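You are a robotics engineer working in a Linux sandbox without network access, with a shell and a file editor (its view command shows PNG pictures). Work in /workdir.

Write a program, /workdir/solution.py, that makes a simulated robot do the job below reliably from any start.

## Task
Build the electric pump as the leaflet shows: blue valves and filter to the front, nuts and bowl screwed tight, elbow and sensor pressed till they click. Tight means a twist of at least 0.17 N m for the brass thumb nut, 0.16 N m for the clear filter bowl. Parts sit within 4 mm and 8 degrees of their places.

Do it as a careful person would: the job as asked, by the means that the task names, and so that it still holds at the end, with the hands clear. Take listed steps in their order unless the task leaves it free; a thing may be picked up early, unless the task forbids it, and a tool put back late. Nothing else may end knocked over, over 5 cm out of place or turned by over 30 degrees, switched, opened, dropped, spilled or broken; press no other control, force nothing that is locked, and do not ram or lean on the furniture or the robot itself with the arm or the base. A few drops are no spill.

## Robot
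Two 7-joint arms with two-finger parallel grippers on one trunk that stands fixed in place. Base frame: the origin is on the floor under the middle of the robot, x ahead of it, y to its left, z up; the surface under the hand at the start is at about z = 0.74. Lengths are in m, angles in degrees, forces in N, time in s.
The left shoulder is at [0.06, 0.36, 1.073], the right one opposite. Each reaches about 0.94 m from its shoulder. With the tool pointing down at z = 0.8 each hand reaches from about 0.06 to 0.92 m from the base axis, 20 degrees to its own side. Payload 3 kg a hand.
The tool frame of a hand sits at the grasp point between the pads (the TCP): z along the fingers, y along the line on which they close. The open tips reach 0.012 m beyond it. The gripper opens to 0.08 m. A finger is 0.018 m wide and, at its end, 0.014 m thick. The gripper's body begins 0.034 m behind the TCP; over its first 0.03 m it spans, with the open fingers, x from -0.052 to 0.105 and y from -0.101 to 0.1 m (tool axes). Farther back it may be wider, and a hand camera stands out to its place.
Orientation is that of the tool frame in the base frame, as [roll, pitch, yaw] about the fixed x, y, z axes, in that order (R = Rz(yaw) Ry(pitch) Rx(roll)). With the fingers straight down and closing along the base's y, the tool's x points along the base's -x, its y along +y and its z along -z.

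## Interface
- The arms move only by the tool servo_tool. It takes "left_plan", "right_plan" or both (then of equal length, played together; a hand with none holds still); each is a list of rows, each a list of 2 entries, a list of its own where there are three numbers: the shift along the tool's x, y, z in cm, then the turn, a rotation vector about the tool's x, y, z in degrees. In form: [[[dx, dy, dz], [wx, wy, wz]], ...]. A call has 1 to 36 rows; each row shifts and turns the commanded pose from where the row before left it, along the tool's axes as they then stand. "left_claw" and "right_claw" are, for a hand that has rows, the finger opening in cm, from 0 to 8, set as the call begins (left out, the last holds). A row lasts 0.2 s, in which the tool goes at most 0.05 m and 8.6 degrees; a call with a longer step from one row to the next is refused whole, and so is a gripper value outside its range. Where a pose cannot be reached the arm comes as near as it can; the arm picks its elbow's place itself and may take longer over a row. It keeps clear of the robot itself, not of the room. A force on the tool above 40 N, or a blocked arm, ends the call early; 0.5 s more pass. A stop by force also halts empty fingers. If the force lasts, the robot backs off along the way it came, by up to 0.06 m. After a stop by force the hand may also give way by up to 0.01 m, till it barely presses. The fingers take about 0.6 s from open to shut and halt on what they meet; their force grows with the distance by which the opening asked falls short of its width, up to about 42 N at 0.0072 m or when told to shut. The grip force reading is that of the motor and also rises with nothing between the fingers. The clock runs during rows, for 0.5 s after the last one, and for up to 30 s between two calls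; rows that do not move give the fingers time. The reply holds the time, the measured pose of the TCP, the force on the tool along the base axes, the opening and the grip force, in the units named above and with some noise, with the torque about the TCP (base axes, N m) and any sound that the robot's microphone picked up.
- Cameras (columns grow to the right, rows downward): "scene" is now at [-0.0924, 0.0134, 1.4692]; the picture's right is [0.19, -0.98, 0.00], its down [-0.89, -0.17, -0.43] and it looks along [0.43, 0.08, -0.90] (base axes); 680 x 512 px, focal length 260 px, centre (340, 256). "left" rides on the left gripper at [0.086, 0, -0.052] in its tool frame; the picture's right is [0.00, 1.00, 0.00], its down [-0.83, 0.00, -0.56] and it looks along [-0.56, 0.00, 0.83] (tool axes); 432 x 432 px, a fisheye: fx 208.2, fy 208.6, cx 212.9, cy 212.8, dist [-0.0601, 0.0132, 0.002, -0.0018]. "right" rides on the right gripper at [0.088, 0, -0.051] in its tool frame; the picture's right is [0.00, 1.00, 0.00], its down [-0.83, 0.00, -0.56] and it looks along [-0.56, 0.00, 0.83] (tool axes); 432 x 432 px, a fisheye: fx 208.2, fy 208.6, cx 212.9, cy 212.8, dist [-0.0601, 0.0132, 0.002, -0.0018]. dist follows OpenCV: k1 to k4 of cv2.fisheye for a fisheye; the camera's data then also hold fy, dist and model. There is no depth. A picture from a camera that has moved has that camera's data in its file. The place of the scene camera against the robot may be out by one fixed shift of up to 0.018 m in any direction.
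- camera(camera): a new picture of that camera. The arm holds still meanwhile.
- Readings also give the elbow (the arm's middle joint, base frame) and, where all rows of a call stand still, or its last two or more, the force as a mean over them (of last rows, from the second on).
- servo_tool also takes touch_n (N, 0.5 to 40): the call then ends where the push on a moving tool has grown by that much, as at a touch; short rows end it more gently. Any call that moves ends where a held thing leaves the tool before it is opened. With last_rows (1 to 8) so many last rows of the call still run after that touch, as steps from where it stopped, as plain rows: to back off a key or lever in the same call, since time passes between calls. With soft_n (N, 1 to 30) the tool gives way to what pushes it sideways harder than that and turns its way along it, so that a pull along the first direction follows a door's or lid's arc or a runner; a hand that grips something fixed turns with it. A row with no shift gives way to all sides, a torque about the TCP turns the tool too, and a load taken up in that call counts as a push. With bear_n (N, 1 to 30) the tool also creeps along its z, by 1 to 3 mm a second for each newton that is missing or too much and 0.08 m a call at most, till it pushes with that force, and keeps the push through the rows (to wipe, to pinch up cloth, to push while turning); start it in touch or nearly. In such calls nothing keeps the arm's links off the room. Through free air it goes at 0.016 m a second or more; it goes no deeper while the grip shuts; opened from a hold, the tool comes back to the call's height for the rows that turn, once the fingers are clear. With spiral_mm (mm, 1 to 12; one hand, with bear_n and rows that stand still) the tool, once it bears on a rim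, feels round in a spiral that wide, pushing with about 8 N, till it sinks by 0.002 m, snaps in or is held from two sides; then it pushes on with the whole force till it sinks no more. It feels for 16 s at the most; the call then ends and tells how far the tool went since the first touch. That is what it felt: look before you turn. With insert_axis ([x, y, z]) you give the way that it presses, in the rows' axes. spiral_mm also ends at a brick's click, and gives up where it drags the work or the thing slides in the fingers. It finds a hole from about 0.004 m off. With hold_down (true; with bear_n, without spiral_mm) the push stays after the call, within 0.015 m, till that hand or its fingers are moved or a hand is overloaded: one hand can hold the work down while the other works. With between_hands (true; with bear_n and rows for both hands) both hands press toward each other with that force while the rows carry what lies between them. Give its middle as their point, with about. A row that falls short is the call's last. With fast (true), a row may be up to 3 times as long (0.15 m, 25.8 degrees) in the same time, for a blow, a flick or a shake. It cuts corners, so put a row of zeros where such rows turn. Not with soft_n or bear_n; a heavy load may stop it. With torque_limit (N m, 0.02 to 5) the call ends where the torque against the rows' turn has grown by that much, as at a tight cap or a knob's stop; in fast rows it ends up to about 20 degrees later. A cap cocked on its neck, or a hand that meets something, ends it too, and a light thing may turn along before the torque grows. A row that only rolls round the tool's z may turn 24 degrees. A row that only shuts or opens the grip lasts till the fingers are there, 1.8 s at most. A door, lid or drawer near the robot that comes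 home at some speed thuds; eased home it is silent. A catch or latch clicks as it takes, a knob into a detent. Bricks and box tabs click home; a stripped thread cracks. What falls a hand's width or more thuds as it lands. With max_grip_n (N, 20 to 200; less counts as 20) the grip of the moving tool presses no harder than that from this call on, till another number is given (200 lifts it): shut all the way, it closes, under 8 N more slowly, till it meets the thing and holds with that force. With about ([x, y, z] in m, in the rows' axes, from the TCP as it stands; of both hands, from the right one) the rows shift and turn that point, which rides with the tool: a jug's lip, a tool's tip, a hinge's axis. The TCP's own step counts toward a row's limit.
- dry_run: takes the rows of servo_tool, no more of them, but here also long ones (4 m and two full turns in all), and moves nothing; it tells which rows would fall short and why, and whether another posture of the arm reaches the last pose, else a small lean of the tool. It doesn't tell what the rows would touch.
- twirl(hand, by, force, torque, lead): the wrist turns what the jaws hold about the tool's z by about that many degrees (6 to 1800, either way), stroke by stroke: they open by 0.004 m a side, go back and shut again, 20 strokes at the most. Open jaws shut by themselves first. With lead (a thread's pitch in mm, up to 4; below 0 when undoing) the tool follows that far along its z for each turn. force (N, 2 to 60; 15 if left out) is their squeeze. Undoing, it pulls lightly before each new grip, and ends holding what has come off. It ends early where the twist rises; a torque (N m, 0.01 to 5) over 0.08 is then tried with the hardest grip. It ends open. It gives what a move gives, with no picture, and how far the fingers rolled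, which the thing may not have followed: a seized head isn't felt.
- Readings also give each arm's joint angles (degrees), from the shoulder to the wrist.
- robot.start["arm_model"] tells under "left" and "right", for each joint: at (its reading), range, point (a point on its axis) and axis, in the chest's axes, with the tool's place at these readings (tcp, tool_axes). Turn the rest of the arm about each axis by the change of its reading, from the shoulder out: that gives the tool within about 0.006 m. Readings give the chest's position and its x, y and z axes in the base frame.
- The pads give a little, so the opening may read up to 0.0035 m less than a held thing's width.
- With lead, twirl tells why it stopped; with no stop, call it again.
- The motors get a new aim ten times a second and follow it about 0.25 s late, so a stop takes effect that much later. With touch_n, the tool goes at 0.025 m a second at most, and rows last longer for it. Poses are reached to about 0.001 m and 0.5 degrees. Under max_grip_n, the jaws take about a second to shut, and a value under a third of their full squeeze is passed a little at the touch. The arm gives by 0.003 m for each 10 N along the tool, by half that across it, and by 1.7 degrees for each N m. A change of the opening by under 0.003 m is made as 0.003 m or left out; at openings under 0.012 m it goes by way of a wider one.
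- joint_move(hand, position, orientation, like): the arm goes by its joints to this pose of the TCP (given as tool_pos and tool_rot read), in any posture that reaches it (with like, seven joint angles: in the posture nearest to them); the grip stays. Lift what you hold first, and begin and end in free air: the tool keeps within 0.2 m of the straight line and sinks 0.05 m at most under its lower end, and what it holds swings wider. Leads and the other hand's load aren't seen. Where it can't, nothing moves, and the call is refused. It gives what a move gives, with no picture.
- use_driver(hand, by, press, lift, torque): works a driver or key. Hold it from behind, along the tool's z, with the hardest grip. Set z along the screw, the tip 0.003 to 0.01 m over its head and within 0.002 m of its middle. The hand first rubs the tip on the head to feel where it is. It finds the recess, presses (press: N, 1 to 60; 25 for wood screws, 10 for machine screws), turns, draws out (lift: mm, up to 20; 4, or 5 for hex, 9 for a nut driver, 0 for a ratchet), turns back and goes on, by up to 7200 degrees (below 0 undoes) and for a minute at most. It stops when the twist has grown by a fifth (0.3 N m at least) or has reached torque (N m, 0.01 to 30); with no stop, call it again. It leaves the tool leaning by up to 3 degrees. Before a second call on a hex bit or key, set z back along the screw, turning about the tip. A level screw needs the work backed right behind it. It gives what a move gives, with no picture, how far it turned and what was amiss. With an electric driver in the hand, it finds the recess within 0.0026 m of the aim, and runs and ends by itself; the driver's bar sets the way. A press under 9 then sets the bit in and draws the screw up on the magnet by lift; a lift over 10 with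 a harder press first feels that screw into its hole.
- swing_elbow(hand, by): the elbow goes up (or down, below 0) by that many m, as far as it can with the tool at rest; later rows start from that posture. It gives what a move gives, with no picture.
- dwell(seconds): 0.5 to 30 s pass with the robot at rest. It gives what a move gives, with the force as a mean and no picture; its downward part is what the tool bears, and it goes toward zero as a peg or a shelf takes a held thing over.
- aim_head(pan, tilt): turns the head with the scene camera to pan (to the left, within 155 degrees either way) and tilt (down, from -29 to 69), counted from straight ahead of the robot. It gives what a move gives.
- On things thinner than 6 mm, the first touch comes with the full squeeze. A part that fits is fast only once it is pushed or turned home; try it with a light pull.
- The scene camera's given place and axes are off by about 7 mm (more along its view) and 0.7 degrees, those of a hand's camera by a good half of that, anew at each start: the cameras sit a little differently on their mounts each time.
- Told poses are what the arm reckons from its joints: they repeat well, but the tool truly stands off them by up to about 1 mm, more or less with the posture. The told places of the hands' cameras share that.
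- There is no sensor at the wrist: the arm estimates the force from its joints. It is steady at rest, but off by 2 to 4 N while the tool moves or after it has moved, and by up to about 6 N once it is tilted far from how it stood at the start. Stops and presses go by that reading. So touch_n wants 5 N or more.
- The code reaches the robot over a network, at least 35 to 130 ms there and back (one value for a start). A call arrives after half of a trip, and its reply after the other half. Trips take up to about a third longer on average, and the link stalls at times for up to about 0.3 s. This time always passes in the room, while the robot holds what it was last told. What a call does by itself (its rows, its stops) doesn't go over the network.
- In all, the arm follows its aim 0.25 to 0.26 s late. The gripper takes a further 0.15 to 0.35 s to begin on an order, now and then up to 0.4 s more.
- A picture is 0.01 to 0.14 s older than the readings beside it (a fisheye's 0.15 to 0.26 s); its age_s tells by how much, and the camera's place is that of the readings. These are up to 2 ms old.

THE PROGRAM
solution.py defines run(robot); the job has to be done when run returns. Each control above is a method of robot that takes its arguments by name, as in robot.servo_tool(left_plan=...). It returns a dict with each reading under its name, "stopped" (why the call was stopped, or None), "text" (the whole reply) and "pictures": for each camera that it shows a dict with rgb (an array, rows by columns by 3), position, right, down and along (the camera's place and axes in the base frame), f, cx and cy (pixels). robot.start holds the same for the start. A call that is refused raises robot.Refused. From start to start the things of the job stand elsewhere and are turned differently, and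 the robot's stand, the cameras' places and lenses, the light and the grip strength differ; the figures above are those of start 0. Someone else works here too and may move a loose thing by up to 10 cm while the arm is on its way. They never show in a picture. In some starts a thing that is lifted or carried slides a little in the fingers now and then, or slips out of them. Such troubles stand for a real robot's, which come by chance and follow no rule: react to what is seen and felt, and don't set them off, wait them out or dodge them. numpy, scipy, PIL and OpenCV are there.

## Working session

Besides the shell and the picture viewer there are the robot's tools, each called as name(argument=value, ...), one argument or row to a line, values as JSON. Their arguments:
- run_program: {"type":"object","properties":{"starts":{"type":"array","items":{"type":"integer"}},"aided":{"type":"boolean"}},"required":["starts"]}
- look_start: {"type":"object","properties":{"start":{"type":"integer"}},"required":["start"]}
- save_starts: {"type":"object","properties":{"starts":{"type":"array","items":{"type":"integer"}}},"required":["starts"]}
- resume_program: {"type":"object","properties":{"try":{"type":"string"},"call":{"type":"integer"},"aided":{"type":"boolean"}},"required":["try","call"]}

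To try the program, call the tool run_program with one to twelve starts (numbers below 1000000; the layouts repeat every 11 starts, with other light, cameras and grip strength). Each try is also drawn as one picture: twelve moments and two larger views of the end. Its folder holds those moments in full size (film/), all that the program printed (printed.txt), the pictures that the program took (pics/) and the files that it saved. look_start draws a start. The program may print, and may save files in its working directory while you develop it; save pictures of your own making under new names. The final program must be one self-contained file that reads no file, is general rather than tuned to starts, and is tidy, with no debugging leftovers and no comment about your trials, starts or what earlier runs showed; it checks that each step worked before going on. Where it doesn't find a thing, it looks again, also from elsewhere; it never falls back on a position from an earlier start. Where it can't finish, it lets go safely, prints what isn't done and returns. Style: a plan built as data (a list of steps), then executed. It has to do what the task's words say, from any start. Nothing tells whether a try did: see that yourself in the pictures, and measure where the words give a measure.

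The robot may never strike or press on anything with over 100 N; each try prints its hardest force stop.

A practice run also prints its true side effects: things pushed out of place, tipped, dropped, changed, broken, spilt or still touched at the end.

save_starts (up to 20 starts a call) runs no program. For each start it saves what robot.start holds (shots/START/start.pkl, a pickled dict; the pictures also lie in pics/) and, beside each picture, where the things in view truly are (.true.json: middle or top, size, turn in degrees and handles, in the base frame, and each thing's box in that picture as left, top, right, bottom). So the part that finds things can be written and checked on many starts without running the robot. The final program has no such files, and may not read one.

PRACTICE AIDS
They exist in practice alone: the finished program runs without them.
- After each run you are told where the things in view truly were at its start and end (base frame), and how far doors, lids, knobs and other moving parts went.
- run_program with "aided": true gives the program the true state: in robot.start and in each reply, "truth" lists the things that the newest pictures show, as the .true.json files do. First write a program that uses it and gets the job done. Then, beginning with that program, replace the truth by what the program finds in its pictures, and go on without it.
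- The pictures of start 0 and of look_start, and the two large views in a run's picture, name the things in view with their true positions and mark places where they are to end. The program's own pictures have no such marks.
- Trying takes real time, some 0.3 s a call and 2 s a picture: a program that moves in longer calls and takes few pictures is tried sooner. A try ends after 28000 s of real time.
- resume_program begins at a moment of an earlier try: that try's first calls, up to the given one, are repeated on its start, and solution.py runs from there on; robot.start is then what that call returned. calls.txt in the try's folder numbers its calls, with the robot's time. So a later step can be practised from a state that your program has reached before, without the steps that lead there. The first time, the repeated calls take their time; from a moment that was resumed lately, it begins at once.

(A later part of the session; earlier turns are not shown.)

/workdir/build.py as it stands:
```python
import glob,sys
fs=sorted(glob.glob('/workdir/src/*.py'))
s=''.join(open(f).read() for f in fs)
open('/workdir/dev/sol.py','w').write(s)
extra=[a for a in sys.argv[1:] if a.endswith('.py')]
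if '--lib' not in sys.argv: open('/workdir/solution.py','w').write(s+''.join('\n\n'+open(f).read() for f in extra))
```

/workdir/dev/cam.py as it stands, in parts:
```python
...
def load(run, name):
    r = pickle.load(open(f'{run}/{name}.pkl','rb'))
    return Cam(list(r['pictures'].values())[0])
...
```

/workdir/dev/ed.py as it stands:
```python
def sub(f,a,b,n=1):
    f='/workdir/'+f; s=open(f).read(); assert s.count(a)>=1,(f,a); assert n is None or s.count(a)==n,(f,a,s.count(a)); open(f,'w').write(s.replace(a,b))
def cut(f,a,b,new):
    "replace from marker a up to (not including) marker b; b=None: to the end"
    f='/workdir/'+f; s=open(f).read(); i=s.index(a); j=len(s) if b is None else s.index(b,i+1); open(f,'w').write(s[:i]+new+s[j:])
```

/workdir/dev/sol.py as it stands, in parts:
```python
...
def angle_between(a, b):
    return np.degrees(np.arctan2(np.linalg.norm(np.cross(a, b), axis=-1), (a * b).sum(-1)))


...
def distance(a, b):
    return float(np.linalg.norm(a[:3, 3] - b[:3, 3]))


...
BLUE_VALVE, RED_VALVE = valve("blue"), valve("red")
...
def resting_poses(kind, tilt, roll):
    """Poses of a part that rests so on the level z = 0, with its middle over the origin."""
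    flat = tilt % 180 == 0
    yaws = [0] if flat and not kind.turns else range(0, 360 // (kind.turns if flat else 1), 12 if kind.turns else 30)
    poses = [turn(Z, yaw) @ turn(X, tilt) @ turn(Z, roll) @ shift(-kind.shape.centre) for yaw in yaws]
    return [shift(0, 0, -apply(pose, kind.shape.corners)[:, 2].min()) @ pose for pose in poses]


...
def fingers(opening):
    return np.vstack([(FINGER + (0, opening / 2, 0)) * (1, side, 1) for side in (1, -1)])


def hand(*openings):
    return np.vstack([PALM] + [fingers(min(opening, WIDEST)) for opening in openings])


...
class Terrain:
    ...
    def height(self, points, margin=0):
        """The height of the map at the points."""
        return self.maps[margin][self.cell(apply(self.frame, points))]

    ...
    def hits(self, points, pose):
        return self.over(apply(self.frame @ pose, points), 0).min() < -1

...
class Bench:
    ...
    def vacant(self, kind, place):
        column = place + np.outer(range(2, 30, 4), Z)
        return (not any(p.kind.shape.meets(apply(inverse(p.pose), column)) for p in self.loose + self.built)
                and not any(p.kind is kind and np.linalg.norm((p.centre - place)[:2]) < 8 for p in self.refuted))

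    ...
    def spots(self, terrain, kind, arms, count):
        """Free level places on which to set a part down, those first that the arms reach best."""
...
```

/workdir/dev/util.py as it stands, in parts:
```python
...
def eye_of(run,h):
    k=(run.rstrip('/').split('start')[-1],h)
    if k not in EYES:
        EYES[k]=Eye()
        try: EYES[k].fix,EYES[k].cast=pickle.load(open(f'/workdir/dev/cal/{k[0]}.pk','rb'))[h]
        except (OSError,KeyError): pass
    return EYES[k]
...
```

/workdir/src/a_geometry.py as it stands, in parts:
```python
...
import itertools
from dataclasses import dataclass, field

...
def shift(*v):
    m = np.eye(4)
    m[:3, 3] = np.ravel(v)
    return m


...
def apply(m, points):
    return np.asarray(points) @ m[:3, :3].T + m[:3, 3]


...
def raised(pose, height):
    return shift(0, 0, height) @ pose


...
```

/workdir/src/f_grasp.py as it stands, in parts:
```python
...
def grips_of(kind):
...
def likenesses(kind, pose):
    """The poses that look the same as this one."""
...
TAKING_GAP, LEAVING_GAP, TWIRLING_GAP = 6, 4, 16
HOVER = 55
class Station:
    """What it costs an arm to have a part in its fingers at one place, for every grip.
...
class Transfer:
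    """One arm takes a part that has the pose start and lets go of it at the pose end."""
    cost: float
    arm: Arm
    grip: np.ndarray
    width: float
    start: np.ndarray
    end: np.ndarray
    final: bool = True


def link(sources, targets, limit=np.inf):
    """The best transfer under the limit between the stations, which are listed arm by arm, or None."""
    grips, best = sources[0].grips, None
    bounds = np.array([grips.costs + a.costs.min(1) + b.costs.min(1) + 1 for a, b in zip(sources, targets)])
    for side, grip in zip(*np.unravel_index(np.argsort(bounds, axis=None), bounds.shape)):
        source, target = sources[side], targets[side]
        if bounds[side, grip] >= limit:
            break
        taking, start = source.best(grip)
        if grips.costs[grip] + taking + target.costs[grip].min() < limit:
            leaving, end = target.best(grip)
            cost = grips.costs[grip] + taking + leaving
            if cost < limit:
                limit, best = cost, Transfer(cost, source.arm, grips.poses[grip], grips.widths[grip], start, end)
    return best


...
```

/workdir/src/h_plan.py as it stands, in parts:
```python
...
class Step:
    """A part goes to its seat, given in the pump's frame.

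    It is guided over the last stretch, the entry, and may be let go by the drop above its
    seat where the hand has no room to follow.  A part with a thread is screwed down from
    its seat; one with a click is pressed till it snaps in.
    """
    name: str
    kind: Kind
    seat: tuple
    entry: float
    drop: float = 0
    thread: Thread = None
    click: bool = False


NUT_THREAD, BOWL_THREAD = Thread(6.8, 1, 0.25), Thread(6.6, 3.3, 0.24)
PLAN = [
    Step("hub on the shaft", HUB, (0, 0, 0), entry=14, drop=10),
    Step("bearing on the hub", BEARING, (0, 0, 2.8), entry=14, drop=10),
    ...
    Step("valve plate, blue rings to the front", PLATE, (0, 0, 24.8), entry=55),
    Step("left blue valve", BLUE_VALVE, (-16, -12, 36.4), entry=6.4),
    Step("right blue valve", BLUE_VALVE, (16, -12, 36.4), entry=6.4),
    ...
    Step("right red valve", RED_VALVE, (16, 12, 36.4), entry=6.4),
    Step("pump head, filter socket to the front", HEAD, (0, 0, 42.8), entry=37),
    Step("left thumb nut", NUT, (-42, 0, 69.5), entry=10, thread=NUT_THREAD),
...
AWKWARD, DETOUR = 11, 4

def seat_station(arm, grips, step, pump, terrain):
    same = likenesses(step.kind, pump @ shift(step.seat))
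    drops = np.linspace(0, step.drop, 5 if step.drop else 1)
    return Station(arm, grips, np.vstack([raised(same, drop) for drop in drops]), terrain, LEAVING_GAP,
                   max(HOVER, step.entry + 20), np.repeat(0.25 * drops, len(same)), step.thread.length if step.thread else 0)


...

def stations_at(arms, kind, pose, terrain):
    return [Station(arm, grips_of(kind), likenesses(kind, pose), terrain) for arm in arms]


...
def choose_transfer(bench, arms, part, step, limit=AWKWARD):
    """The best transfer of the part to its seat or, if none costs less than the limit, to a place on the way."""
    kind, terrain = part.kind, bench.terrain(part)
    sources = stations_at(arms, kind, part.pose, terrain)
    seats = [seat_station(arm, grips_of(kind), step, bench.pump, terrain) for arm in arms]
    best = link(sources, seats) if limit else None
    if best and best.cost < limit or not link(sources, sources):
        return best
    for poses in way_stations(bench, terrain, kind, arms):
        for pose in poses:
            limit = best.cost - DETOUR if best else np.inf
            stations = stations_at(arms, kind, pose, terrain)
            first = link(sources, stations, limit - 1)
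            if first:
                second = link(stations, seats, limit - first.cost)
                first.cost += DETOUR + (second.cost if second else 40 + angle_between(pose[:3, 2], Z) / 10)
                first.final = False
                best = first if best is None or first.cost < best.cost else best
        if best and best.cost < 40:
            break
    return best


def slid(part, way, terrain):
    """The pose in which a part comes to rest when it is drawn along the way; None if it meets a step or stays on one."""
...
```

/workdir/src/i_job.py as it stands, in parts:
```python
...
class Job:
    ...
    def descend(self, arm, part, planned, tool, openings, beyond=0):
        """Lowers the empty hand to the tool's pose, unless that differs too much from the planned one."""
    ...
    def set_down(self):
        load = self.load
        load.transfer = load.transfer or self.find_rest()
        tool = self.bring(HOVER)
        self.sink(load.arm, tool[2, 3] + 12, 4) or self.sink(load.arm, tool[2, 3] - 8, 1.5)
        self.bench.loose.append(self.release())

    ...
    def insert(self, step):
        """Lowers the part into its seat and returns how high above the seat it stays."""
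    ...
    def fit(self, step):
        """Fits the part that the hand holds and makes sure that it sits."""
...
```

```bash
cd /workdir; cat src/i_job.py; cat dev/hook.py
```

```text
# ---------------------------------------------------------------- doing the job

# Places of the tool from which to look: x and y in the pump's frame, height over the table, yaw, opening.
HIGH_VIEWS = {"left": [(-60, -40, 310, 15, 80), (60, -20, 310, 30, 40)],
              "right": [(380, -80, 310, 0, 80), (280, -60, 310, 20, 40)]}
BENCH_VIEWS = {"left": [(-380, -80, 225, 0, 25), (-230, -80, 225, 0, 80), (-80, -70, 225, -15, 50), (30, 40, 235, -20, 25)],
               "right": [(380, -90, 225, 10, 50), (230, -90, 225, 0, 25), (100, -70, 225, 15, 80),
                         (140, 60, 225, 35, 50), (290, 50, 225, 10, 25)]}
STAND_VIEWS = [(0, 0, 225, -100, 80), (0, 0, 225, 80, 80)]
# Where to begin the search: for the stand from the mat, for each arm's leaflet from the stand.
STAND_NEAR, LEAFLET_NEAR = (-240, -20, STAND_HEIGHT), {"left": (-279, 56, -STAND_HEIGHT), "right": (640, 50, -STAND_HEIGHT)}
PARKED = {"left": shift(300, 480, 1150) @ DOWN, "right": shift(300, -480, 1150) @ DOWN}
TOUCH, SEATED, ATTEMPTS = 6, 2.5, 24


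class Hopeless(Exception):
    """There is nothing left to try."""


@dataclass
class Load:
    """A part in a hand: its pose in the tool's frame, the opening with which it was taken and where it is to go."""
    arm: Arm
    kind: Kind
    held: np.ndarray
    opening: float
    transfer: Transfer

    @property
    def points(self):
        return np.vstack([hand(self.opening), apply(self.held, self.kind.shape.skin[:, :3])])


class Job:
    """Carries out the steps, looking and feeling as it goes."""

    def __init__(self, robot):
        self.robot = robot
        self.arms = [Arm(robot, name) for name in PARKED]
        self.bench = self.load = None

    # ------------------------------------------------------------ getting about

    def park(self, arm):
        if distance(arm.tool, PARKED[arm.name]) > 20:
            self.steer(arm, PARKED[arm.name])

    def travel(self, arm, goal, **options):
        self.park(next(other for other in self.arms if other is not arm))
        self.steer(arm, goal, **options)

    def steer(self, arm, goal, opening=None):
        sag = arm.posture(arm.tool).elbow[2] - arm.elbow[2]
        if sag > 60 and arm.slack(arm.tool) > 15:
            with contextlib.suppress(self.robot.Refused):
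                arm.read(self.robot.swing_elbow(hand=arm.name, by=sag / 1000))
        loaded = self.load and self.load.arm is arm
        points = self.load.points if loaded else hand(arm.opening, opening or arm.opening)
        way = arm.route(goal, self.bench.terrain(), points)
        if way is None:
            raise Trouble("there is no free way for the hand")
        stopped = arm.follow(way, opening=opening)
        if loaded:
            self.check_load(stopped)
        if stopped or distance(arm.tool, goal) > 12:
            raise Trouble(f"the hand did not arrive: {stopped}")

    def sink(self, arm, height, step=2):
        """Lowers the tool gently to the height; tells whether it touched something."""
        stopped = arm.move(raised(arm.tool, height - arm.tool[2, 3]), step, touch_n=TOUCH)
        self.check_load(stopped)
        return bool(stopped)

    def rise(self, arm, height, **options):
        """Lifts the tool, slowly at first."""
        goal = arm.above(arm.tool, height)
        ease = raised(arm.tool, min(20, goal[2, 3] - arm.tool[2, 3]))
        return arm.follow(arm.between(arm.tool, ease, 5) + arm.between(ease, goal, 15), **options)

    # ------------------------------------------------------------ looking

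    def tour(self, arm, views):
        """Pictures from the places, or from as near to them as the arm comes."""
        pictures = []
        for x, y, height, yaw, opening in views:
            goal = shift(apply(self.bench.pump, (x, y, height - STAND_HEIGHT))) @ turn(Z, yaw) @ DOWN
            inward = unit((arm.shoulder + 520 * X - goal[:3, 3]) * (1, 1, 0))
            goals = np.array([shift(inward * pull) @ goal for pull in range(0, 240, 15)])
            goals = goals[arm.slack(goals) > 8]
            if len(goals):
                with contextlib.suppress(Trouble):
                    self.travel(arm, goals[0], opening=opening)
                    pictures.append(arm.look())
        return pictures

    def look_aside(self, arm, tool, opening=None):
        """A picture, in a list, from a little to one side of the tool's pose."""
        across = unit(np.cross(tool[:3, 1], Z))
        for ahead, aside in itertools.product((45, 0, -45), (50, -50)):
            goal = shift(ahead * across + aside * tool[:3, 1] + 15 * Z) @ tool
            if arm.slack(goal) > 3 and self.bench.terrain().room(hand(opening or arm.opening), goal) >= 8:
                with contextlib.suppress(Trouble):
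                    self.travel(arm, goal, opening=opening)
                    return [arm.look()]
        return []

    def find_bench(self):
        """Finds the mat with the head's camera."""
        mat = find_mat(Picture(self.robot.start["pictures"]["scene"], Eye()))
        for pan, tilt in itertools.product((0, -25, 25), (60, 45)):
            if mat is None:
                for arm in self.arms:
                    arm.move(PARKED[arm.name])
                self.robot.aim_head(pan=pan, tilt=tilt)
                mat = find_mat(Picture(self.robot.camera(camera="scene")["pictures"]["scene"], Eye()))
        if mat is None:
            raise Hopeless("the mat with the parts is not to be seen")
        self.bench = Bench(mat @ shift(STAND_NEAR), mat, [step.kind for step in PLAN])

    def find_stand(self, arm):
        """Finds the motor stand, looking along the bench for it if need be."""
        bench = self.bench
        for aside in (0, -120, 120, -240):
            bench.pump = bench.mat @ shift(STAND_NEAR) @ shift(aside, 0, 0)
            pictures = self.first_look(arm)
            score, bench.pump = locate(pictures, STAND, bench.pump, 110, range(-12, 13, 4))
            if score > FAIR:
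                return pictures
        raise Hopeless("the motor stand is not to be seen")

    def first_look(self, arm):
        pictures = self.tour(arm, HIGH_VIEWS[arm.name])
        if not pictures:
            raise Hopeless(f"the {arm.name} hand cannot get over the bench")
        find_pads(pictures)
        learn_cast(pictures, self.bench.mat)
        return pictures

    def survey(self):
        """Looks over the bench, learns how the hands' cameras sit and finds the parts."""
        self.find_bench()
        bench, (left, right), pictures = self.bench, self.arms, {}
        for arm in self.arms:
            views = self.find_stand(arm) if arm is left else self.first_look(arm)
            screens = [(STAND, bench.pump)]
            bench.leaflets.append(locate(views, LEAFLET, bench.pump @ shift(LEAFLET_NEAR[arm.name]), 90, range(-18, 19, 3), screens)[1])
            pictures[arm] = views + self.tour(arm, BENCH_VIEWS[arm.name] + STAND_VIEWS * (arm is left))
        bench.mat = locate(pictures[right][:2], MAT, bench.mat, 45, range(-6, 7, 2), screens)[1]
        bench.pump, bench.mat = calibrate(pictures[left] + pictures[right], bench.pump, bench.mat)
        for views in pictures.values():
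            learn_cast(views, bench.mat)
        bench.update(pictures[left] + pictures[right])

    def look_round(self, arm, place):
        """Looks for missing parts round a place."""
        x, y, _ = apply(inverse(self.bench.pump), place)
        views = [(x + dx, np.clip(y + dy, -200, 70), 215, yaw, 60) for dx, dy, yaw in ((-60, -60, -15), (60, -60, 15), (0, 50, 0))]
        self.bench.update(self.tour(arm, views), place, 260)

    def search(self, kind):
        """Looks over the whole bench for a missing part, from other places each time."""
        for dx, dy, spin in ((0, 0, 0), (-60, -40, 30), (60, 30, -30)):
            for arm in sorted(self.arms, key=lambda arm: -distance(arm.tool, PARKED[arm.name])):
                views = [(x + dx, y + dy, height - 15, yaw + spin, opening) for x, y, height, yaw, opening in BENCH_VIEWS[arm.name]]
                pictures = self.tour(arm, views)
                self.bench.update(pictures, np.mean([p.camera[:3, 3] for p in pictures] or [arm.shoulder], axis=0), 450)
                if any(part.kind is kind for part in self.bench.loose):
                    return True
            self.bench.refuted.clear()
        return False

    # ------------------------------------------------------------ taking and setting down

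    def fetch(self, step):
        """Takes a part for the step, or does what has to be done before one can be taken."""
        bench = self.bench
        if not any(part.kind is step.kind for part in bench.loose) and not self.search(step.kind):
            raise Hopeless(f"no {step.kind.name} is to be found")
        part, move = choose(bench, self.arms, step)
        if move is None:
            bench.loose.remove(part)
            raise Trouble(f"there is no way to take the {part.kind.name}")
        if isinstance(move, Slide):
            self.slide(part, move)
        else:
            self.grasp(part, move)

    def approach(self, arm, part, tool, opening):
        """Brings the hand over the tool's pose and looks closely at the part and its neighbours."""
        bench, hover, place = self.bench, arm.above(tool, HOVER), part.centre
        pictures = self.look_aside(arm, hover, opening)
        self.travel(arm, hover, opening=opening)
        pictures.append(arm.look())
        bench.review(pictures, part, closely=True)
        bench.update(pictures, place, 170, done=part)
        if part not in bench.loose:
            if not any(other.kind is part.kind for other in bench.loose):
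                self.look_round(arm, place)
            raise Trouble(f"the {part.kind.name} is no longer there")

    def descend(self, arm, part, planned, tool, openings, beyond=0):
        """Lowers the empty hand to the tool's pose, unless that differs too much from the planned one."""
        if (distance(tool, planned) > 10 or swerve(tool, planned) > 8 or arm.slack(tool) < -2
                or self.bench.terrain(part).hits(hand(*openings), tool)):
            raise Trouble(f"the {part.kind.name} lies otherwise than it seemed")
        arm.move(raised(tool, arm.tool[2, 3] - tool[2, 3]), 5)
        for height, pace in ((18, 4), (-beyond, 2), (0, 2)):
            if arm.tool[2, 3] > tool[2, 3] + height + 1.5:
                arm.move(raised(tool, height), pace, touch_n=TOUCH + 1)
        if arm.tool[2, 3] > tool[2, 3] + SEATED:
            self.rise(arm, HOVER)
            raise Trouble(f"the fingers met something on their way to the {part.kind.name}")

    def slide(self, part, slide):
        arm, place = slide.arm, part.centre
        self.approach(arm, part, slide.tool, WIDEST)
        self.descend(arm, part, slide.tool, shift(part.centre - place) @ slide.tool, [WIDEST], beyond=4)
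        row = row_between(arm.tool, shift(slide.way / (ROWS_PER_CALL - 2)) @ arm.tool)
        arm.servo([STILL] * 2 + [row] * (ROWS_PER_CALL - 2), bear_n=5, insert_axis=(-arm.tool[2, :3]).tolist())
        self.rise(arm, HOVER)
        pose = slid(part, slide.way, self.bench.terrain(part))
        part.pose = shift(slide.way) @ part.pose if pose is None else pose

    def grasp(self, part, transfer):
        arm, planned, terrain = transfer.arm, transfer.start @ transfer.grip, self.bench.terrain(part)
        room = min(2, terrain.room(fingers(transfer.width + TAKING_GAP), planned))
        gap = next((g for g in (18, 14, 10) if terrain.room(fingers(transfer.width + g), planned) >= room), TAKING_GAP)
        opening = min(transfer.width + gap, WIDEST)
        self.approach(arm, part, planned, opening)
        start = nearest_likeness(part.kind, part.pose, transfer.start)
        tool = start @ transfer.grip
        shallow = apply(tool, fingers(opening))[:, 2].min() > apply(start, part.kind.shape.corners)[:, 2].max() - 4
        self.descend(arm, part, planned, tool, [transfer.width, opening], beyond=3 * shallow)
        arm.servo([STILL], opening=0)
        if not -4 < arm.opening - transfer.width < 2:
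            arm.servo([STILL], opening=opening)
            self.rise(arm, HOVER)
            part.misses += 1
            if part.misses > 1:
                self.bench.forget(part)
            raise Trouble(f"the fingers missed the {part.kind.name}")
        held = inverse(arm.tool) @ start
        held[1, 3] = inverse(transfer.grip)[1, 3]
        self.bench.loose.remove(part)
        self.load = Load(arm, part.kind, held, arm.opening, transfer)
        self.check_load(self.rise(arm, 25))

    def check_load(self, stopped=None):
        """Makes sure that the part is still in the fingers; if not, looks for it."""
        load = self.load
        if load and ("left the tool" in (stopped or "") or load.arm.opening < load.opening - 5):
            self.load, place = None, load.arm.tool[:3, 3]
            self.bench.refuted.clear()
            self.rise(load.arm, HOVER)
            self.look_round(load.arm, place)
            raise Trouble(f"the {load.kind.name} slipped out of the fingers")

    def bring(self, height):
        """Carries the part to so high over its goal, sees how it is held and returns the tool's pose at the goal."""
        load, arm, end = self.load, self.load.arm, self.load.transfer.end
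        self.travel(arm, arm.above(end @ inverse(load.held), height))
        load.held = see_held(arm.look(), load.kind, load.held, ())
        tool = end @ inverse(load.held)
        if arm.slack(tool) < -2 or self.bench.terrain().hits(hand(load.opening + LEAVING_GAP), tool):
            load.transfer = None
            raise Trouble(f"the {load.kind.name} has turned in the fingers")
        self.check_load(arm.move(raised(tool, max(arm.tool[2, 3] - tool[2, 3], height - 8)), 5))
        return tool

    def release(self):
        """Opens the fingers, lifts the hand and returns the part as it was left."""
        load, self.load = self.load, None
        part = Part(load.kind, load.arm.tool @ load.held)
        load.arm.servo([STILL] * 2, opening=max(load.arm.opening, load.opening + LEAVING_GAP + 1.5))
        self.rise(load.arm, HOVER)
        return part

    def find_rest(self):
        """Chooses where to set the part down with the grip that the hand has on it."""
        load, terrain = self.load, self.bench.terrain()
        grips = Grips(inverse(load.held)[None], np.array([load.opening + 1]), np.zeros(1))
        for poses in way_stations(self.bench, terrain, load.kind, [load.arm]):
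            cost, end = Station(load.arm, grips, np.vstack([likenesses(load.kind, p) for p in poses]), terrain).best(0)
            if end is not None:
                return Transfer(cost, load.arm, grips.poses[0], grips.widths[0], None, end, final=False)
        pose = load.arm.tool @ load.held
        low = raised(pose, -apply(pose, load.kind.shape.corners)[:, 2].min())
        place = next(self.bench.spots(terrain, load.kind, [load.arm], 1))
        return Transfer(0, load.arm, grips.poses[0], grips.widths[0], None, shift(place - (*pose[:2, 3], 0)) @ low, final=False)

    def set_down(self):
        load = self.load
        load.transfer = load.transfer or self.find_rest()
        tool = self.bring(HOVER)
        self.sink(load.arm, tool[2, 3] + 12, 4) or self.sink(load.arm, tool[2, 3] - 8, 1.5)
        self.bench.loose.append(self.release())

    # ------------------------------------------------------------ fitting

    def feel(self, arm, radius):
        """Bears down lightly and feels round for the hole."""
        reply = arm.servo([STILL] * 2, bear_n=10, spiral_mm=radius, insert_axis=(-arm.tool[2, :3]).tolist())
        self.check_load(reply["stopped"])

    def insert(self, step):
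        """Lowers the part into its seat and returns how high above the seat it stays."""
        load, arm, centre = self.load, self.load.arm, step.kind.shape.centre
        drop = round(apply(load.transfer.end, centre)[2] - apply(self.bench.pump @ shift(step.seat), centre)[2], 1)
        for radius in (4, 6, 8):
            tool = self.bring(step.entry - drop + 18)
            home = tool[2, 3] - drop
            self.check_load(arm.move(raised(tool, step.entry - drop + 3), 3, touch_n=TOUCH))
            touched = arm.move(raised(tool, 0 if drop else -8), 2, touch_n=TOUCH)
            self.check_load(touched)
            for _ in range(3):
                height = arm.tool[2, 3] - home
                if not touched or height < drop + SEATED and not step.thread:
                    break
                self.feel(arm, radius)
                if arm.tool[2, 3] - home > height - 1 or arm.tool[2, 3] - home < drop + SEATED:
                    break
                touched = self.sink(arm, home + (drop or -8))
            if arm.tool[2, 3] - home < step.entry - SEATED:
                return arm.tool[2, 3] - home
            self.check_load(self.rise(arm, 12))
        load.transfer = None
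        raise Trouble(f"the {step.kind.name} does not find its way in")

    def screw(self, step):
        """Turns the part down till it is tight; takes it off again if the thread does not run."""
        arm, thread, rolled = self.load.arm, step.thread, 0
        turns = 360 * thread.length / thread.pitch
        while rolled < 1.7 * turns:
            reply = arm.read(self.robot.twirl(hand=arm.name, by=min(1800, 1.7 * turns), force=30, torque=thread.torque, lead=thread.pitch))
            rolled += max(reply["fingers rolled"], 100)
            if "twist" in (reply["stopped"] or ""):
                if rolled > 0.6 * turns:
                    return
                break
        arm.read(self.robot.twirl(hand=arm.name, by=-min(1800, rolled + 180), force=30, lead=-thread.pitch))
        arm.servo([STILL], opening=0)
        self.check_load(self.rise(arm, 25, touch_n=15))
        raise Trouble(f"the thread of the {step.kind.name} does not run")

    def press(self, step, clicks):
        """Presses the part till it clicks, or till a light pull shows that it is fast."""
        arm = self.load.arm
        for force in (20, 30):
            arm.servo([STILL] * 8, bear_n=force, insert_axis=(-arm.tool[2, :3]).tolist())
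            if arm.clicks > clicks:
                return
        if arm.move(raised(arm.tool, 10), 1, touch_n=12):
            arm.servo([STILL] * 8, bear_n=20, insert_axis=(-arm.tool[2, :3]).tolist())
            return
        self.load.transfer = None
        raise Trouble(f"the {step.kind.name} does not click")

    def inspect(self, arm, step):
        """How the part sits at its seat after the hand has let go of it."""
        bench, kind, seat = self.bench, step.kind, self.bench.pump @ shift(step.seat)
        views = [arm.look()] + self.look_aside(arm, arm.tool)
        screens = bench.screens(seat[:3, 3])
        offsets = np.vstack([square(1, 1) + Z * height for height in np.arange(-1.5, step.entry + 3, 1.5)])
        return settle(views, kind, scan(views, kind.shape, seat, offsets, screens)[1], screens)

    def fit(self, step):
        """Fits the part that the hand holds and makes sure that it sits."""
        bench, arm, clicks = self.bench, self.load.arm, self.load.arm.clicks
        seated = Part(step.kind, bench.pump @ shift(step.seat))
        self.insert(step)
        if step.thread:
            self.screw(step)
            seated.pose = raised(seated.pose, -step.thread.length)
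        elif step.click:
            self.press(step, clicks)
        self.release()
        if not (step.thread or step.click):
            seen = self.inspect(arm, step)
            if seen.score < POOR:
                self.look_round(arm, seated.centre)
                if bench.missing()[step.kind] == 0:
                    raise Trouble(f"the {step.kind.name} did not stay in its seat")
            elif np.linalg.norm(seen.centre - seated.centre) > 3.5:
                bench.loose.append(seen)
                raise Trouble(f"the {step.kind.name} does not sit right")
        bench.built.append(seated)

    def carry_out(self, step):
        for _ in range(ATTEMPTS):
            try:
                if self.load is None:
                    self.fetch(step)
                elif self.load.transfer and self.load.transfer.final:
                    return self.fit(step)
                else:
                    self.set_down()
            except (Trouble, self.robot.Refused) as trouble:
                print(f"{step.name}: {trouble}")
        raise Hopeless("too many setbacks")

    def withdraw(self):
        """Sets down what is still held and takes the hands away."""
        for _ in range(3):
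            with contextlib.suppress(Trouble, self.robot.Refused):
                if self.load:
                    self.load.transfer = None
                    self.set_down()
        if self.load:
            self.sink(self.load.arm, self.bench.pump[2, 3] - STAND_HEIGHT)
            self.release()
        for arm in self.arms if self.bench else ():
            with contextlib.suppress(Trouble, self.robot.Refused):
                self.park(arm)


def run(robot):
    job, steps = Job(robot), collections.deque(PLAN)
    try:
        job.survey()
        while steps:
            job.carry_out(steps[0])
            steps.popleft()
    except (Hopeless, Trouble, robot.Refused) as reason:
        print(f"Stopped: {reason}.  Not done: {'; '.join(step.name for step in steps)}.")
    else:
        print("The pump is built.")
    job.withdraw()
# ---- development hook: logging against the truth
import pickle, time, traceback, os
np.set_printoptions(precision=1, suppress=True, linewidth=200)
KINDS = {'hub': HUB, 'bearing': BEARING, 'housing': HOUSING, 'diaphragm': DIAPHRAGM, 'piston': PISTON, 'plate': PLATE, 'blue': BLUE_VALVE, 'red': RED_VALVE,
         'head': HEAD, 'nut': NUT, 'gauze': FILTER, 'bowl': BOWL, 'elbow': ELBOW, 'sensor': SENSOR}
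NAMES = {k.name: k for k in KINDS.values()}
def kind_of(t): return next((k for n, k in KINDS.items() if n in t['name'].split()), None)
class G: n = 0; t = 0; truth = []; seen = []; job = None; meta = {}
def log(*a):
    with open('log.txt', 'a') as f: print(f'{G.n} {G.t:.0f}s', *a, file=f)
class Spy:
    def __init__(s, r): s.r = r; s.start = r.start; s.Refused = r.Refused
    def __getattr__(s, name):
        def call(**a):
            try: rep = getattr(s.r, name)(**a)
            except s.Refused as e: log('REFUSED', name, e); raise
            G.n += 1; G.t = rep.get('t', G.t)
            if name == 'camera':
                G.truth = [t for t in rep.get('truth', []) if kind_of(t)]
                G.seen = [u for u in G.seen if not any(t['name'] == u['name'] and np.linalg.norm(np.subtract(t['centre'], u['centre'])) < .01 for t in G.truth)] + G.truth
            else:
                h = a.get('hand') or ('left' if 'left_plan' in a else 'right'); st = rep.get('stopped'); extra = [k + ' ' + str(v)[:70] for k, v in rep.items() if 'reach' in k]
                if st or rep.get('heard') or extra or name != 'servo_tool' or 'bear_n' in a:
                    log('   ', name[:5], {k: v for k, v in a.items() if k in ('bear_n', 'spiral_mm', 'by')} or '', 'z %.1f' % (rep[h + '_tool_pos'][2] * 1000), 'w %.1f' % (rep[h + '_width'] * 1000), np.array(rep[h + '_wrist_force']),
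                        (st or '').split('hand): ')[-1].replace('the force on the tool changed by as much as was asked', 'TOUCH').split('; the commanded')[0][:80], rep.get('heard') or '', rep.get('fingers rolled', ''), *extra)
            return rep
        return call
def err(part, pool=None):
    ts = [t for t in (G.truth if pool is None else pool) if kind_of(t) is part.kind]
    if not ts: return '(no truth)'
    t = min(ts, key=lambda t: np.linalg.norm(np.array(t['centre']) * 1000 - part.centre)); tilt = angle_between(part.pose[:3, 2], Z)
    yaw = ' yaw %.0f' % ((heading(part.pose[:3, 0]) - t['yaw'] + 180 / part.kind.turns) % (360 / part.kind.turns) - 180 / part.kind.turns) if part.kind.turns else ''
    return f"e{part.centre - np.array(t['centre']) * 1000} tilt {tilt:.0f}/{t['tilt']}{yaw}"
def wrap(owner, name):
    def deco(f):
        old = getattr(owner, name) if owner else globals()[name]
        new = lambda *a, **k: f(old, *a, **k)
        setattr(owner, name, new) if owner else globals().__setitem__(name, new)
    return deco
def pack(job):
    b = job.bench
    return dict(pump=b.pump, mat=b.mat, leaf=b.leaflets, loose=[(p.kind.name, p.pose, p.score) for p in b.loose], built=[(p.kind.name, p.pose, p.score) for p in b.built],
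                eyes={a.name: (a.eye.fix, a.eye.cast) for a in job.arms})
def keep(tag, **more): pickle.dump(dict(pack(G.job), **more), open(f's{G.n:04d}_{tag}.pk', 'wb'))
def inp(p): return apply(inverse(G.job.bench.pump), p)[:2].round()
@wrap(Arm, 'look')
def _(old, arm):
    p = old(arm); p.n = G.n; G.meta[G.n] = dict(hand=arm.name, tool=arm.tool, opening=arm.opening, truth=G.truth); pickle.dump(G.meta, open('meta.pk', 'wb')); return p
@wrap(Job, 'survey')
def _(old, job):
    old(job); log('survey pump', job.bench.pump[:3, 3], '%.1f' % heading(job.bench.pump[:3, 0]), 'missing', [k.name for k in job.bench.missing()], 'cpu %.0f' % time.process_time())
    for p in job.bench.loose:
        if p.score < .55: log('   ', p.kind.name, '%.2f' % p.score, err(p, G.seen))
@wrap(Job, 'carry_out')
def _(old, job, step):
    keep('step'); log('==', step.name, 'cpu %.0f' % time.process_time()); old(job, step)
@wrap(None, 'choose')
def _(old, bench, arms, step):
    keep('choose'); part, m = old(bench, arms, step); lean = lambda t: round(angle_between(t[:3, 2], -Z))
    if isinstance(m, Slide): log('slide', part.kind.name, inp(part.centre), m.arm.name, 'c%.0f' % m.cost, m.way @ bench.pump[:3, :2], lean(m.tool))
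    elif m: log('take', part.kind.name, inp(part.centre), m.arm.name, 'c%.0f' % m.cost, lean(m.start @ m.grip), lean(m.end @ m.grip), '' if m.final else f'to {inp(m.end[:3, 3])}')
    return part, m
@wrap(Bench, 'review')
def _(old, bench, pictures, part, closely=False):
    if closely: keep('review', pics=[p.n for p in pictures], part=bench.loose.index(part))
    c = part.centre; old(bench, pictures, part, closely)
    if closely or part not in bench.loose: log('  saw' if part in bench.loose else '  LOST', part.kind.name, '%.2f' % part.score, 'moved %.0f' % np.linalg.norm(part.centre - c), err(part))
@wrap(Bench, 'detect')
def _(old, bench, *a):
    before = list(bench.loose); old(bench, *a)
    if before and len(before) + len(bench.built) > 4:
        for p in bench.loose:
            if p not in before: log('  FOUND', p.kind.name, inp(p.centre), '%.2f' % p.score, err(p, G.seen))
@wrap(None, 'see_held')
def _(old, picture, kind, held, screens):
    keep('held', pics=[picture.n], kind=kind.name, held=held); new = old(picture, kind, held, screens)
    log('  held w%.1f' % picture.opening, 'before', err(Part(kind, picture.tool @ held)), 'after', err(Part(kind, picture.tool @ new))); return new
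@wrap(Job, 'insert')
def _(old, job, step):
    h = old(job, step); log('  in %.1f' % h); return h
@wrap(Job, 'inspect')
def _(old, job, arm, step):
    p = old(job, arm, step); keep('inspect', step=PLAN.index(step)); log('  inspect %.2f' % p.score, p.centre - apply(job.bench.pump @ shift(step.seat), p.kind.shape.centre), err(p)); return p
@wrap(Job, 'search')
def _(old, job, kind): log('SEARCH', kind.name); return old(job, kind)
_init = Job.__init__
def init(job, robot): _init(job, robot); G.job = job
Job.__init__ = init
_print = print
def print(*a, **k):
    _print(*a, **k)
    if 'file' not in k: log('!!', *a)
_run = run
def run(robot):
    import resource
    try: _run(Spy(robot))
    except Exception: log(traceback.format_exc()); raise
    finally: log('end cpu %.0f' % time.process_time(), 'mem', resource.getrusage(0).ru_maxrss // 1024)
```

```bash
cd /workdir; cat dev/ed.py; cat dev/t_plan.py; sed -n 1,200p dev/mock.py
```

```text
def sub(f,a,b,n=1):
    f='/workdir/'+f; s=open(f).read(); assert s.count(a)>=1,(f,a); assert n is None or s.count(a)==n,(f,a,s.count(a)); open(f,'w').write(s.replace(a,b))
def cut(f,a,b,new):
    "replace from marker a up to (not including) marker b; b=None: to the end"
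    f='/workdir/'+f; s=open(f).read(); i=s.index(a); j=len(s) if b is None else s.index(b,i+1); open(f,'w').write(s[:i]+new+s[j:])
"""plans all steps on a layout with a kinematic stand-in and perfect sight"""
from util import *
import sol, time, sys, mock, io, contextlib
NAMES={k.name:k for k in KINDS.values()}
def go(s):
    rob=mock.Mock(0); job=Job(rob); cal=pickle.load(open(f'cal/{s}.pk','rb'))
    T=pickle.load(open(f'../runs/013_start{s}/T.pkl','rb'))
    b=job.bench=Bench(cal['pump'],cal['mat'],[st.kind for st in PLAN]); b.leaflets=cal['leaf']
    b.loose=[Part(NAMES[n],p,sc) for n,p,sc in pickle.load(open(f'cal/{s}_found.pk','rb'))]
    for p in b.loose:
        t=[t for t in T if kind_of(t) is p.kind and np.linalg.norm(np.array(t['centre'])*1000-p.centre)<12]
        if t and t[0]['tilt']==0 and p.kind is not SENSOR and p.kind is not ELBOW: p.pose=pose_of(t[0]); p.pose[2,3]=t[0]['foot_top_z'][0]*1000+b.pump[2,3]-841
        elif t and t[0]['tilt']==101:
            r=resting_poses(p.kind,101,0); p.pose=shift(*t[0]['centre'][:2],0)@shift(*(np.array(t[0]['centre'][:2])*999),b.mat[2,3]+8)@r[(s*5)%12]
    Arm.look=lambda self:None; Job.search=lambda *a:False; Bench.review=lambda *a,**k:None; Bench.update=lambda *a,**k:None; sol.see_held=lambda p,k,h,s:h
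    Job.inspect=lambda self,arm,step:(self.look_aside(arm,arm.tool),Part(step.kind,self.bench.pump@shift(step.seat)))[1]
    out=[]; g0=Job.grasp; sv=rob.servo_tool
    class J(Job):
        def slide(self,part,sl):
            out.append('SLIDE %s %s %s c%.0f lean %.0f'%(part.kind.name,sl.arm.name,(sl.way@b.pump[:3,:2]).round(),sl.cost,angle_between(sl.tool[:3,2],-Z))); Job.slide(self,part,sl)
        def grasp(self,part,tr):
            arm=tr.arm; rob.width=tr.width; a,e=tr.start@tr.grip,tr.end@tr.grip
            out.append('%s%s%.0f(%.0f,%.0f)%s'%(part.kind.name.split()[-1][:3],arm.name[0].upper(),tr.cost,angle_between(a[:3,2],-Z),angle_between(e[:3,2],-Z),'' if tr.final else '>%s'%apply(inverse(b.pump),tr.end[:3,3])[:2].round()))
            g0(self,part,tr)
        def set_down(self):
            e=self.load.transfer.end if self.load.transfer else None; Job.set_down(self)
            if e is not None: b.loose[-1].pose=e
    job.__class__=J
    def servo(**a):
        for h in ('left','right'):
            if a.get(h+'_claw')==0: a[h+'_claw']=rob.width/10-.1
        r=sv(**a); r['heard']='snap' if a.get('bear_n',0)>=20 else None; r['stopped']=None
        for arm in job.arms: r[arm.name+'_elbow']=[0,0,2]
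        return r
    rob.servo_tool=servo; rob.twirl=lambda **a:dict(rob.state,**{'fingers rolled':2400,'stopped':'twist'})
    t0=time.process_time()
    for st in PLAN:
        if not any(p.kind is st.kind for p in b.loose): out.append('NO '+st.name); continue
        t=time.process_time(); f=io.StringIO()
        with contextlib.redirect_stdout(f):
            try: job.carry_out(st)
            except Hopeless as e: out.append('HOPELESS '+st.name); job.load=None
        if f.getvalue(): out.append(str(collections.Counter(f.getvalue().strip().split('\n'))))
        if time.process_time()-t>10: out.append('cpu%.0f'%(time.process_time()-t))
    job.withdraw()
    print(s%11,'cpu %.0f'%(time.process_time()-t0),'t',rob.state['t'],' '.join(out),flush=True)
if __name__=='__main__':
    import multiprocessing as mp
    with mp.Pool(2,maxtasksperchild=1) as P: P.map(go,[308+int(a) for a in sys.argv[1:]] or range(308,319),1)
"""kinematic stand-in for the robot, to shake out code paths"""
import sys, json, pickle, numpy as np, runpy, os
from scipy.spatial.transform import Rotation as Rot
class Mock:
    class Refused(Exception): pass
    def __init__(s, k):
        s.start = pickle.load(open(f'/workdir/shots/{k}/start.pkl', 'rb')); s.state = {a: b for a, b in s.start.items() if a not in ('pictures',)}
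        s.truth = []
        for c in ('scene', 'left', 'right'):
            for t in json.load(open(f'/workdir/shots/{k}/pics/000_{c}.true.json'))['things']:
                if not any(t['centre'] == u['centre'] for u in s.truth): s.truth.append(t)
        s.start['truth'] = s.truth; s.rows = 0; s.calls = 0
    def servo_tool(s, **a):
        s.calls += 1
        for h in ('left', 'right'):
            if h + '_plan' not in a: continue
            p = np.array(s.state[h + '_tool_pos']); R = Rot.from_euler('xyz', s.state[h + '_tool_rot'], degrees=True)
            assert 1 <= len(a[h + '_plan']) <= 36
            for d, w in a[h + '_plan']:
                if np.linalg.norm(d) > 5 or (np.linalg.norm(w) > 8.6 and not (np.linalg.norm(w[:2]) < 1e-6 and abs(w[2]) <= 24)): raise s.Refused(f'{d} {w}')
                p = p + R.apply(np.array(d) / 100); R = R * Rot.from_rotvec(w, degrees=True); s.rows += 1
            s.state[h + '_tool_pos'] = p.tolist(); s.state[h + '_tool_rot'] = R.as_euler('xyz', degrees=True).tolist()
            if h + '_claw' in a: s.state[h + '_width'] = a[h + '_claw'] / 100
        s.state['t'] = round(s.rows * .2 + s.calls * .7, 1)
        return dict(s.state, text='')
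    def camera(s, camera): return dict(pictures={camera: s.start['pictures'][camera]}, truth=s.truth)
    def twirl(s, **a): return dict(s.state, text='tight')
    def aim_head(s, **a): return dict(s.state, text="")
    def dwell(s, **a): return dict(s.state, text='')
if __name__ == '__main__':
    os.makedirs('/tmp/mock', exist_ok=True); os.chdir('/tmp/mock')
    runpy.run_path('/workdir/solution.py')['run'](Mock(int(sys.argv[1])))
```

```bash
cd /workdir; cat > /tmp/e1.py <<'EOF'
import sys; sys.path.insert(0,'/workdir/dev')
from ed import *
sub('src/a_geometry.py','from dataclasses import dataclass, field','from dataclasses import dataclass, field, replace')
sub('src/f_grasp.py','''    """One arm takes a part that has the pose start and lets go of it at the pose end."""''','''    """One arm takes a part that has the pose start and lets go of it at the pose end, which may be the seat of a step."""''')
sub('src/f_grasp.py','    final: bool = True\n','    step: object = None\n')
sub('src/h_plan.py','''    its seat; one with a click is pressed till it snaps in.
''','''    its seat; one with a click is pressed till it snaps in.  A part that cannot be brought
    to its seat as it lies may be stood up in a spare seat first.
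''')
sub('src/h_plan.py','    click: bool = False\n','    click: bool = False\n    spares: tuple = ()\n')
sub('src/h_plan.py','''PLAN = [
''','''FRONT_HOLES = (-16, -12, 36.4), (16, -12, 36.4)
PLAN = [
''')
cut('src/h_plan.py','    Step("left blue valve"','    Step("pump head','''    Step("left red valve", RED_VALVE, (-16, 12, 36.4), entry=6.4, spares=FRONT_HOLES),
    Step("right red valve", RED_VALVE, (16, 12, 36.4), entry=6.4, spares=FRONT_HOLES),
    Step("left blue valve", BLUE_VALVE, FRONT_HOLES[0], entry=6.4),
    Step("right blue valve", BLUE_VALVE, FRONT_HOLES[1], entry=6.4),
''')
cut('src/h_plan.py','def seat_station','def stations_at','''def seat_stations(arms, step, pump, terrain):
    same = likenesses(step.kind, pump @ shift(step.seat))
    drops = np.linspace(0, step.drop, 5 if step.drop else 1)
    poses, extra = np.vstack([raised(same, drop) for drop in drops]), np.repeat(0.25 * drops, len(same))
    return [Station(arm, grips_of(step.kind), poses, terrain, LEAVING_GAP, max(HOVER, step.entry + 20), extra,
                    step.thread.length if step.thread else 0) for arm in arms]


def way_stations(bench, terrain, kind, arms):
    """Batches of poses in which a part may be set down, upright ones first."""
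    for rests, count in ((kind.rests[:1], 3), ([rest for rest in kind.rests if abs(rest[0]) > 80], 2)):
        poses = [pose for rest in rests for pose in resting_poses(kind, *rest)[::2 if kind.turns else 1]]
        for place in bench.spots(terrain, kind, arms, count if poses else 0):
            yield [shift(place) @ pose for pose in poses]


''')
cut('src/h_plan.py','    seats = [seat_station(arm','    for poses in way_stations','''    seats = seat_stations(arms, step, bench.pump, terrain)
    best = link(sources, seats, step=step) if limit else None
    if best and best.cost < limit or not link(sources, sources):
        return best
    for spare in (replace(step, seat=seat) for seat in step.spares if limit and not best):
        if bench.vacant(None, apply(bench.pump, spare.seat)):
            best = link(sources, seat_stations(arms, spare, bench.pump, terrain), best.cost if best else np.inf, spare) or best
''')
sub('src/h_plan.py','                first.final = False\n','')
sub('src/f_grasp.py','def link(sources, targets, limit=np.inf):','def link(sources, targets, limit=np.inf, step=None):')
sub('src/f_grasp.py','grips.widths[grip], start, end)','grips.widths[grip], start, end, step)')
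sub('src/i_job.py',', None, end, final=False)',', None, end)')
sub('src/i_job.py',' @ low, final=False)',' @ low)')
sub('src/i_job.py','''        """Fits the part that the hand holds and makes sure that it sits."""''','''        """Fits the part that the hand holds, makes sure that it sits and returns it."""''')
sub('src/i_job.py','        bench.built.append(seated)\n','        return seated\n')
sub('src/i_job.py','''                elif self.load.transfer and self.load.transfer.final:
                    return self.fit(step)
                else:
                    self.set_down()
''','''                elif self.load.transfer is None or self.load.transfer.step is None:
                    self.set_down()
                elif self.load.transfer.step is step:
                    return self.bench.built.append(self.fit(step))
                else:
                    self.bench.loose.append(self.fit(self.load.transfer.step))
''')
sub('dev/hook.py',"'' if m.final else","m.step.seat if m.step else")
sub('dev/t_plan.py',"'' if tr.final else","'' if tr.step in PLAN else")
EOF
python3 /tmp/e1.py; sed -n '/^def choose_transfer/,/^def slid/p' src/h_plan.py
```

```text
def choose_transfer(bench, arms, part, step, limit=AWKWARD):
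    """The best transfer of the part to its seat or, if none costs less than the limit, to a place on the way."""
    kind, terrain = part.kind, bench.terrain(part)
    sources = stations_at(arms, kind, part.pose, terrain)
    seats = seat_stations(arms, step, bench.pump, terrain)
    best = link(sources, seats, step=step) if limit else None
    if best and best.cost < limit or not link(sources, sources):
        return best
    for spare in (replace(step, seat=seat) for seat in step.spares if limit and not best):
        if bench.vacant(None, apply(bench.pump, spare.seat)):
            best = link(sources, seat_stations(arms, spare, bench.pump, terrain), best.cost if best else np.inf, spare) or best
    for poses in way_stations(bench, terrain, kind, arms):
        for pose in poses:
            limit = best.cost - DETOUR if best else np.inf
            stations = stations_at(arms, kind, pose, terrain)
            first = link(sources, stations, limit - 1)
            if first:
                second = link(stations, seats, limit - first.cost)
                first.cost += DETOUR + (second.cost if second else 40 + angle_between(pose[:3, 2], Z) / 10)
                best = first if best is None or first.cost < best.cost else best
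        if best and best.cost < 40:
            break
    return best


def slid(part, way, terrain):
```

```bash
cd /workdir; cat > /tmp/e1.py <<'EOF'
import sys; sys.path.insert(0,'/workdir/dev')
from ed import *
cut('src/h_plan.py','    for spare in (replace','    for poses in way_stations','''    for spare in [replace(step, seat=seat) for seat in step.spares if limit and not best]:
        transfer = link(sources, seat_stations(arms, spare, bench.pump, terrain), step=spare)
        if transfer and bench.vacant(None, apply(bench.pump, spare.seat)):
            return transfer
''')
EOF
python3 /tmp/e1.py; export OMP_NUM_THREADS=1 OPENBLAS_NUM_THREADS=1; python3 build.py dev/hook.py; cd dev; timeout 500 python3 t_plan.py 6 9
```

```text
9 cpu 102 t 606.4 hubR4(0,0) diaR20(0,0)>[  28. -116.] HOPELESS bearing on the hub Counter({'bearing on the hub: the diaphragm has turned in the fingers': 23}) cpu18 houL7(10,10) NO diaphragm on the housing pisR4(10,10) pisR4(10,10) HOPELESS valve plate, blue rings to the front Counter({'valve plate, blue rings to the front: there is no way to take the valve plate': 1}) valL3(0,0) valR17(11,90)>[-16. -12.] valL2(0,0) valL3(0,0) valR4(10,10) heaL2(0,0) nutL5(0,0) nutR5(0,0) filR1(0,0) bowR1(0,0) elbL4(20,20) senR5(0,0) cpu12
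6 cpu 110 t 940.8 hubR3(0,0) beaR10(0,0) cpu14 houL7(10,10) diaR5(10,10) pisR6(10,10) pisR6(0,0) SLIDE valve plate left [  7. -34.] c5 lean 6 plaL6(0,0) cpu12 valL4(0,0) valL60(1,1)>[188.   4.] valR58(1,1)>[   8. -109.] valR58(1,1)>[   8. -109.] valR58(1,1)>[   8. -109.] valR58(1,1)>[   8. -109.] valR58(1,1)>[   8. -109.] valR58(1,1)>[   8. -109.] valR58(1,1)>[   8. -109.] valR58(1,1)>[   8. -109.] valR58(1,1)>[   8. -109.] valR58(1,1)>[   8. -109.] valR58(1,1)>[   8. -109.] HOPELESS right red valve cpu18 valL4(0,0) valR4(0,0) heaL2(0,0) nutL5(0,0) nutL5(0,0) filR1(0,0) bowR1(0,0) elbL1(0,0) senR4(0,0)/workdir/dev/sol.py:1042: UserWarning: Gimbal lock detected. Setting third angle to zero since it is not possible to uniquely determine all angles.
  return self.read(self.robot.servo_tool(**options))
```

```bash
cd /workdir; cat > /tmp/e1.py <<'EOF'
import sys; sys.path.insert(0,'/workdir/dev')
from ed import *
cut('src/h_plan.py','def choose_transfer','def slid(','''def choose_transfer(bench, arms, part, step, limit=AWKWARD):
    """The best transfer of the part to its seat or, if none costs less than the limit, to a place on the way."""
    kind, terrain = part.kind, bench.terrain(part)
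    sources = stations_at(arms, kind, part.pose, terrain)
    spares = [replace(step, seat=seat) for seat in step.spares if bench.vacant(None, apply(bench.pump, seat))]
    goals = [(goal, seat_stations(arms, goal, bench.pump, terrain)) for goal in [step] + spares]

    def onward(stations, bound=np.inf):
        return next(filter(None, (link(stations, seats, bound, goal) for goal, seats in goals)), None)

    best = onward(sources) if limit else None
    if best and best.cost < limit or not link(sources, sources):
        return best
    for poses in way_stations(bench, terrain, kind, arms):
        for pose in poses:
            bound = best.cost - DETOUR if best else np.inf
            stations = stations_at(arms, kind, pose, terrain)
            first = link(sources, stations, bound - 1)
            if first:
                second = onward(stations, bound - first.cost)
                first.cost += DETOUR + (second.cost if second else 40 + angle_between(pose[:3, 2], Z) / 10)
                best = first if best is None or first.cost < best.cost else best
        if best and best.cost < 40:
            break
    return best


''')
sub('src/i_job.py','''        shallow = apply(tool, fingers(opening))[:, 2].min() > apply(start, part.kind.shape.corners)[:, 2].max() - 4
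''','''        tips = apply(tool, fingers(opening))
        shallow = apply(start, part.kind.shape.corners)[:, 2].max() < terrain.height(tips).min() + 6.5
''')
sub('src/i_job.py','''self.bench.terrain().hits(hand(load.opening + LEAVING_GAP), tool):''','''self.bench.terrain().hits(hand(load.opening + LEAVING_GAP), raised(tool, 3)):''')
sub('src/i_job.py','''        low = raised(pose, -apply(pose, load.kind.shape.corners)[:, 2].min())
''','''        low = raised(pose, -apply(load.arm.tool, load.points)[:, 2].min())
''')
sub('src/i_job.py','''        tips = apply(tool, fingers(opening))
        shallow = apply(start, part.kind.shape.corners)[:, 2].max() < terrain.height(tips).min() + 6.5
        self.descend(arm, part, planned, tool, [transfer.width, opening], beyond=3 * shallow)
''','''        thin = apply(start, part.kind.shape.corners)[:, 2].max() < terrain.height(apply(tool, fingers(opening))).min() + 6.5
        self.descend(arm, part, planned, tool, [transfer.width, opening], beyond=3 * thin)
''')
EOF
python3 /tmp/e1.py; export OMP_NUM_THREADS=1 OPENBLAS_NUM_THREADS=1; python3 build.py dev/hook.py; cd dev; timeout 560 python3 -W ignore t_plan.py 6 9
```

```text
9 cpu 102 t 660.9 hubR4(0,0) diaR20(0,0)>[  28. -116.] beaR15(40,40) cpu23 houL7(10,10) diaL9(0,0) pisL5(0,0) pisR6(10,10) HOPELESS valve plate, blue rings to the front Counter({'valve plate, blue rings to the front: there is no way to take the valve plate': 1}) valL3(0,0) valR17(11,90)>[-16. -12.] valL2(0,0) valL3(0,0) valR4(10,10) heaL2(0,0) nutL5(0,0) nutR5(0,0) filR1(0,0) bowR1(0,0) elbL4(20,20) senR5(0,0)
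6 cpu 121 t 940.8 hubR3(0,0) beaR10(0,0) cpu14 houL7(10,10) diaR5(10,10) pisR6(10,10) pisR6(0,0) SLIDE valve plate left [  7. -34.] c5 lean 6 plaL6(0,0) cpu15 valL4(0,0) valL60(1,1)>[188.   4.] valR58(1,1)>[   8. -109.] valR58(1,1)>[   8. -109.] valR58(1,1)>[   8. -109.] valR58(1,1)>[   8. -109.] valR58(1,1)>[   8. -109.] valR58(1,1)>[   8. -109.] valR58(1,1)>[   8. -109.] valR58(1,1)>[   8. -109.] valR58(1,1)>[   8. -109.] valR58(1,1)>[   8. -109.] valR58(1,1)>[   8. -109.] HOPELESS right red valve cpu15 valL4(0,0) valR4(0,0) heaL2(0,0) nutL5(0,0) nutL5(0,0) filR1(0,0) bowR1(0,0) elbL1(0,0) senR4(0,0) cpu13
```

```bash
cd /workdir; cat > /tmp/e1.py <<'EOF'
import sys; sys.path.insert(0,'/workdir/dev')
from ed import *
sub('src/h_plan.py','''    spares = [replace(step, seat=seat) for seat in step.spares if bench.vacant(None, apply(bench.pump, seat))]
''','''    spares = [replace(step, seat=seat) for seat in step.spares
              if all(distance(p.pose, bench.pump @ shift(seat)) > 5 for p in bench.loose + bench.built)]
''')
EOF
python3 /tmp/e1.py; export OMP_NUM_THREADS=1 OPENBLAS_NUM_THREADS=1; python3 build.py dev/hook.py; cd dev; (timeout 900 python3 -W ignore t_plan.py 6 > /tmp/plan6.txt 2>&1 &)
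```

```text
(no output)
```

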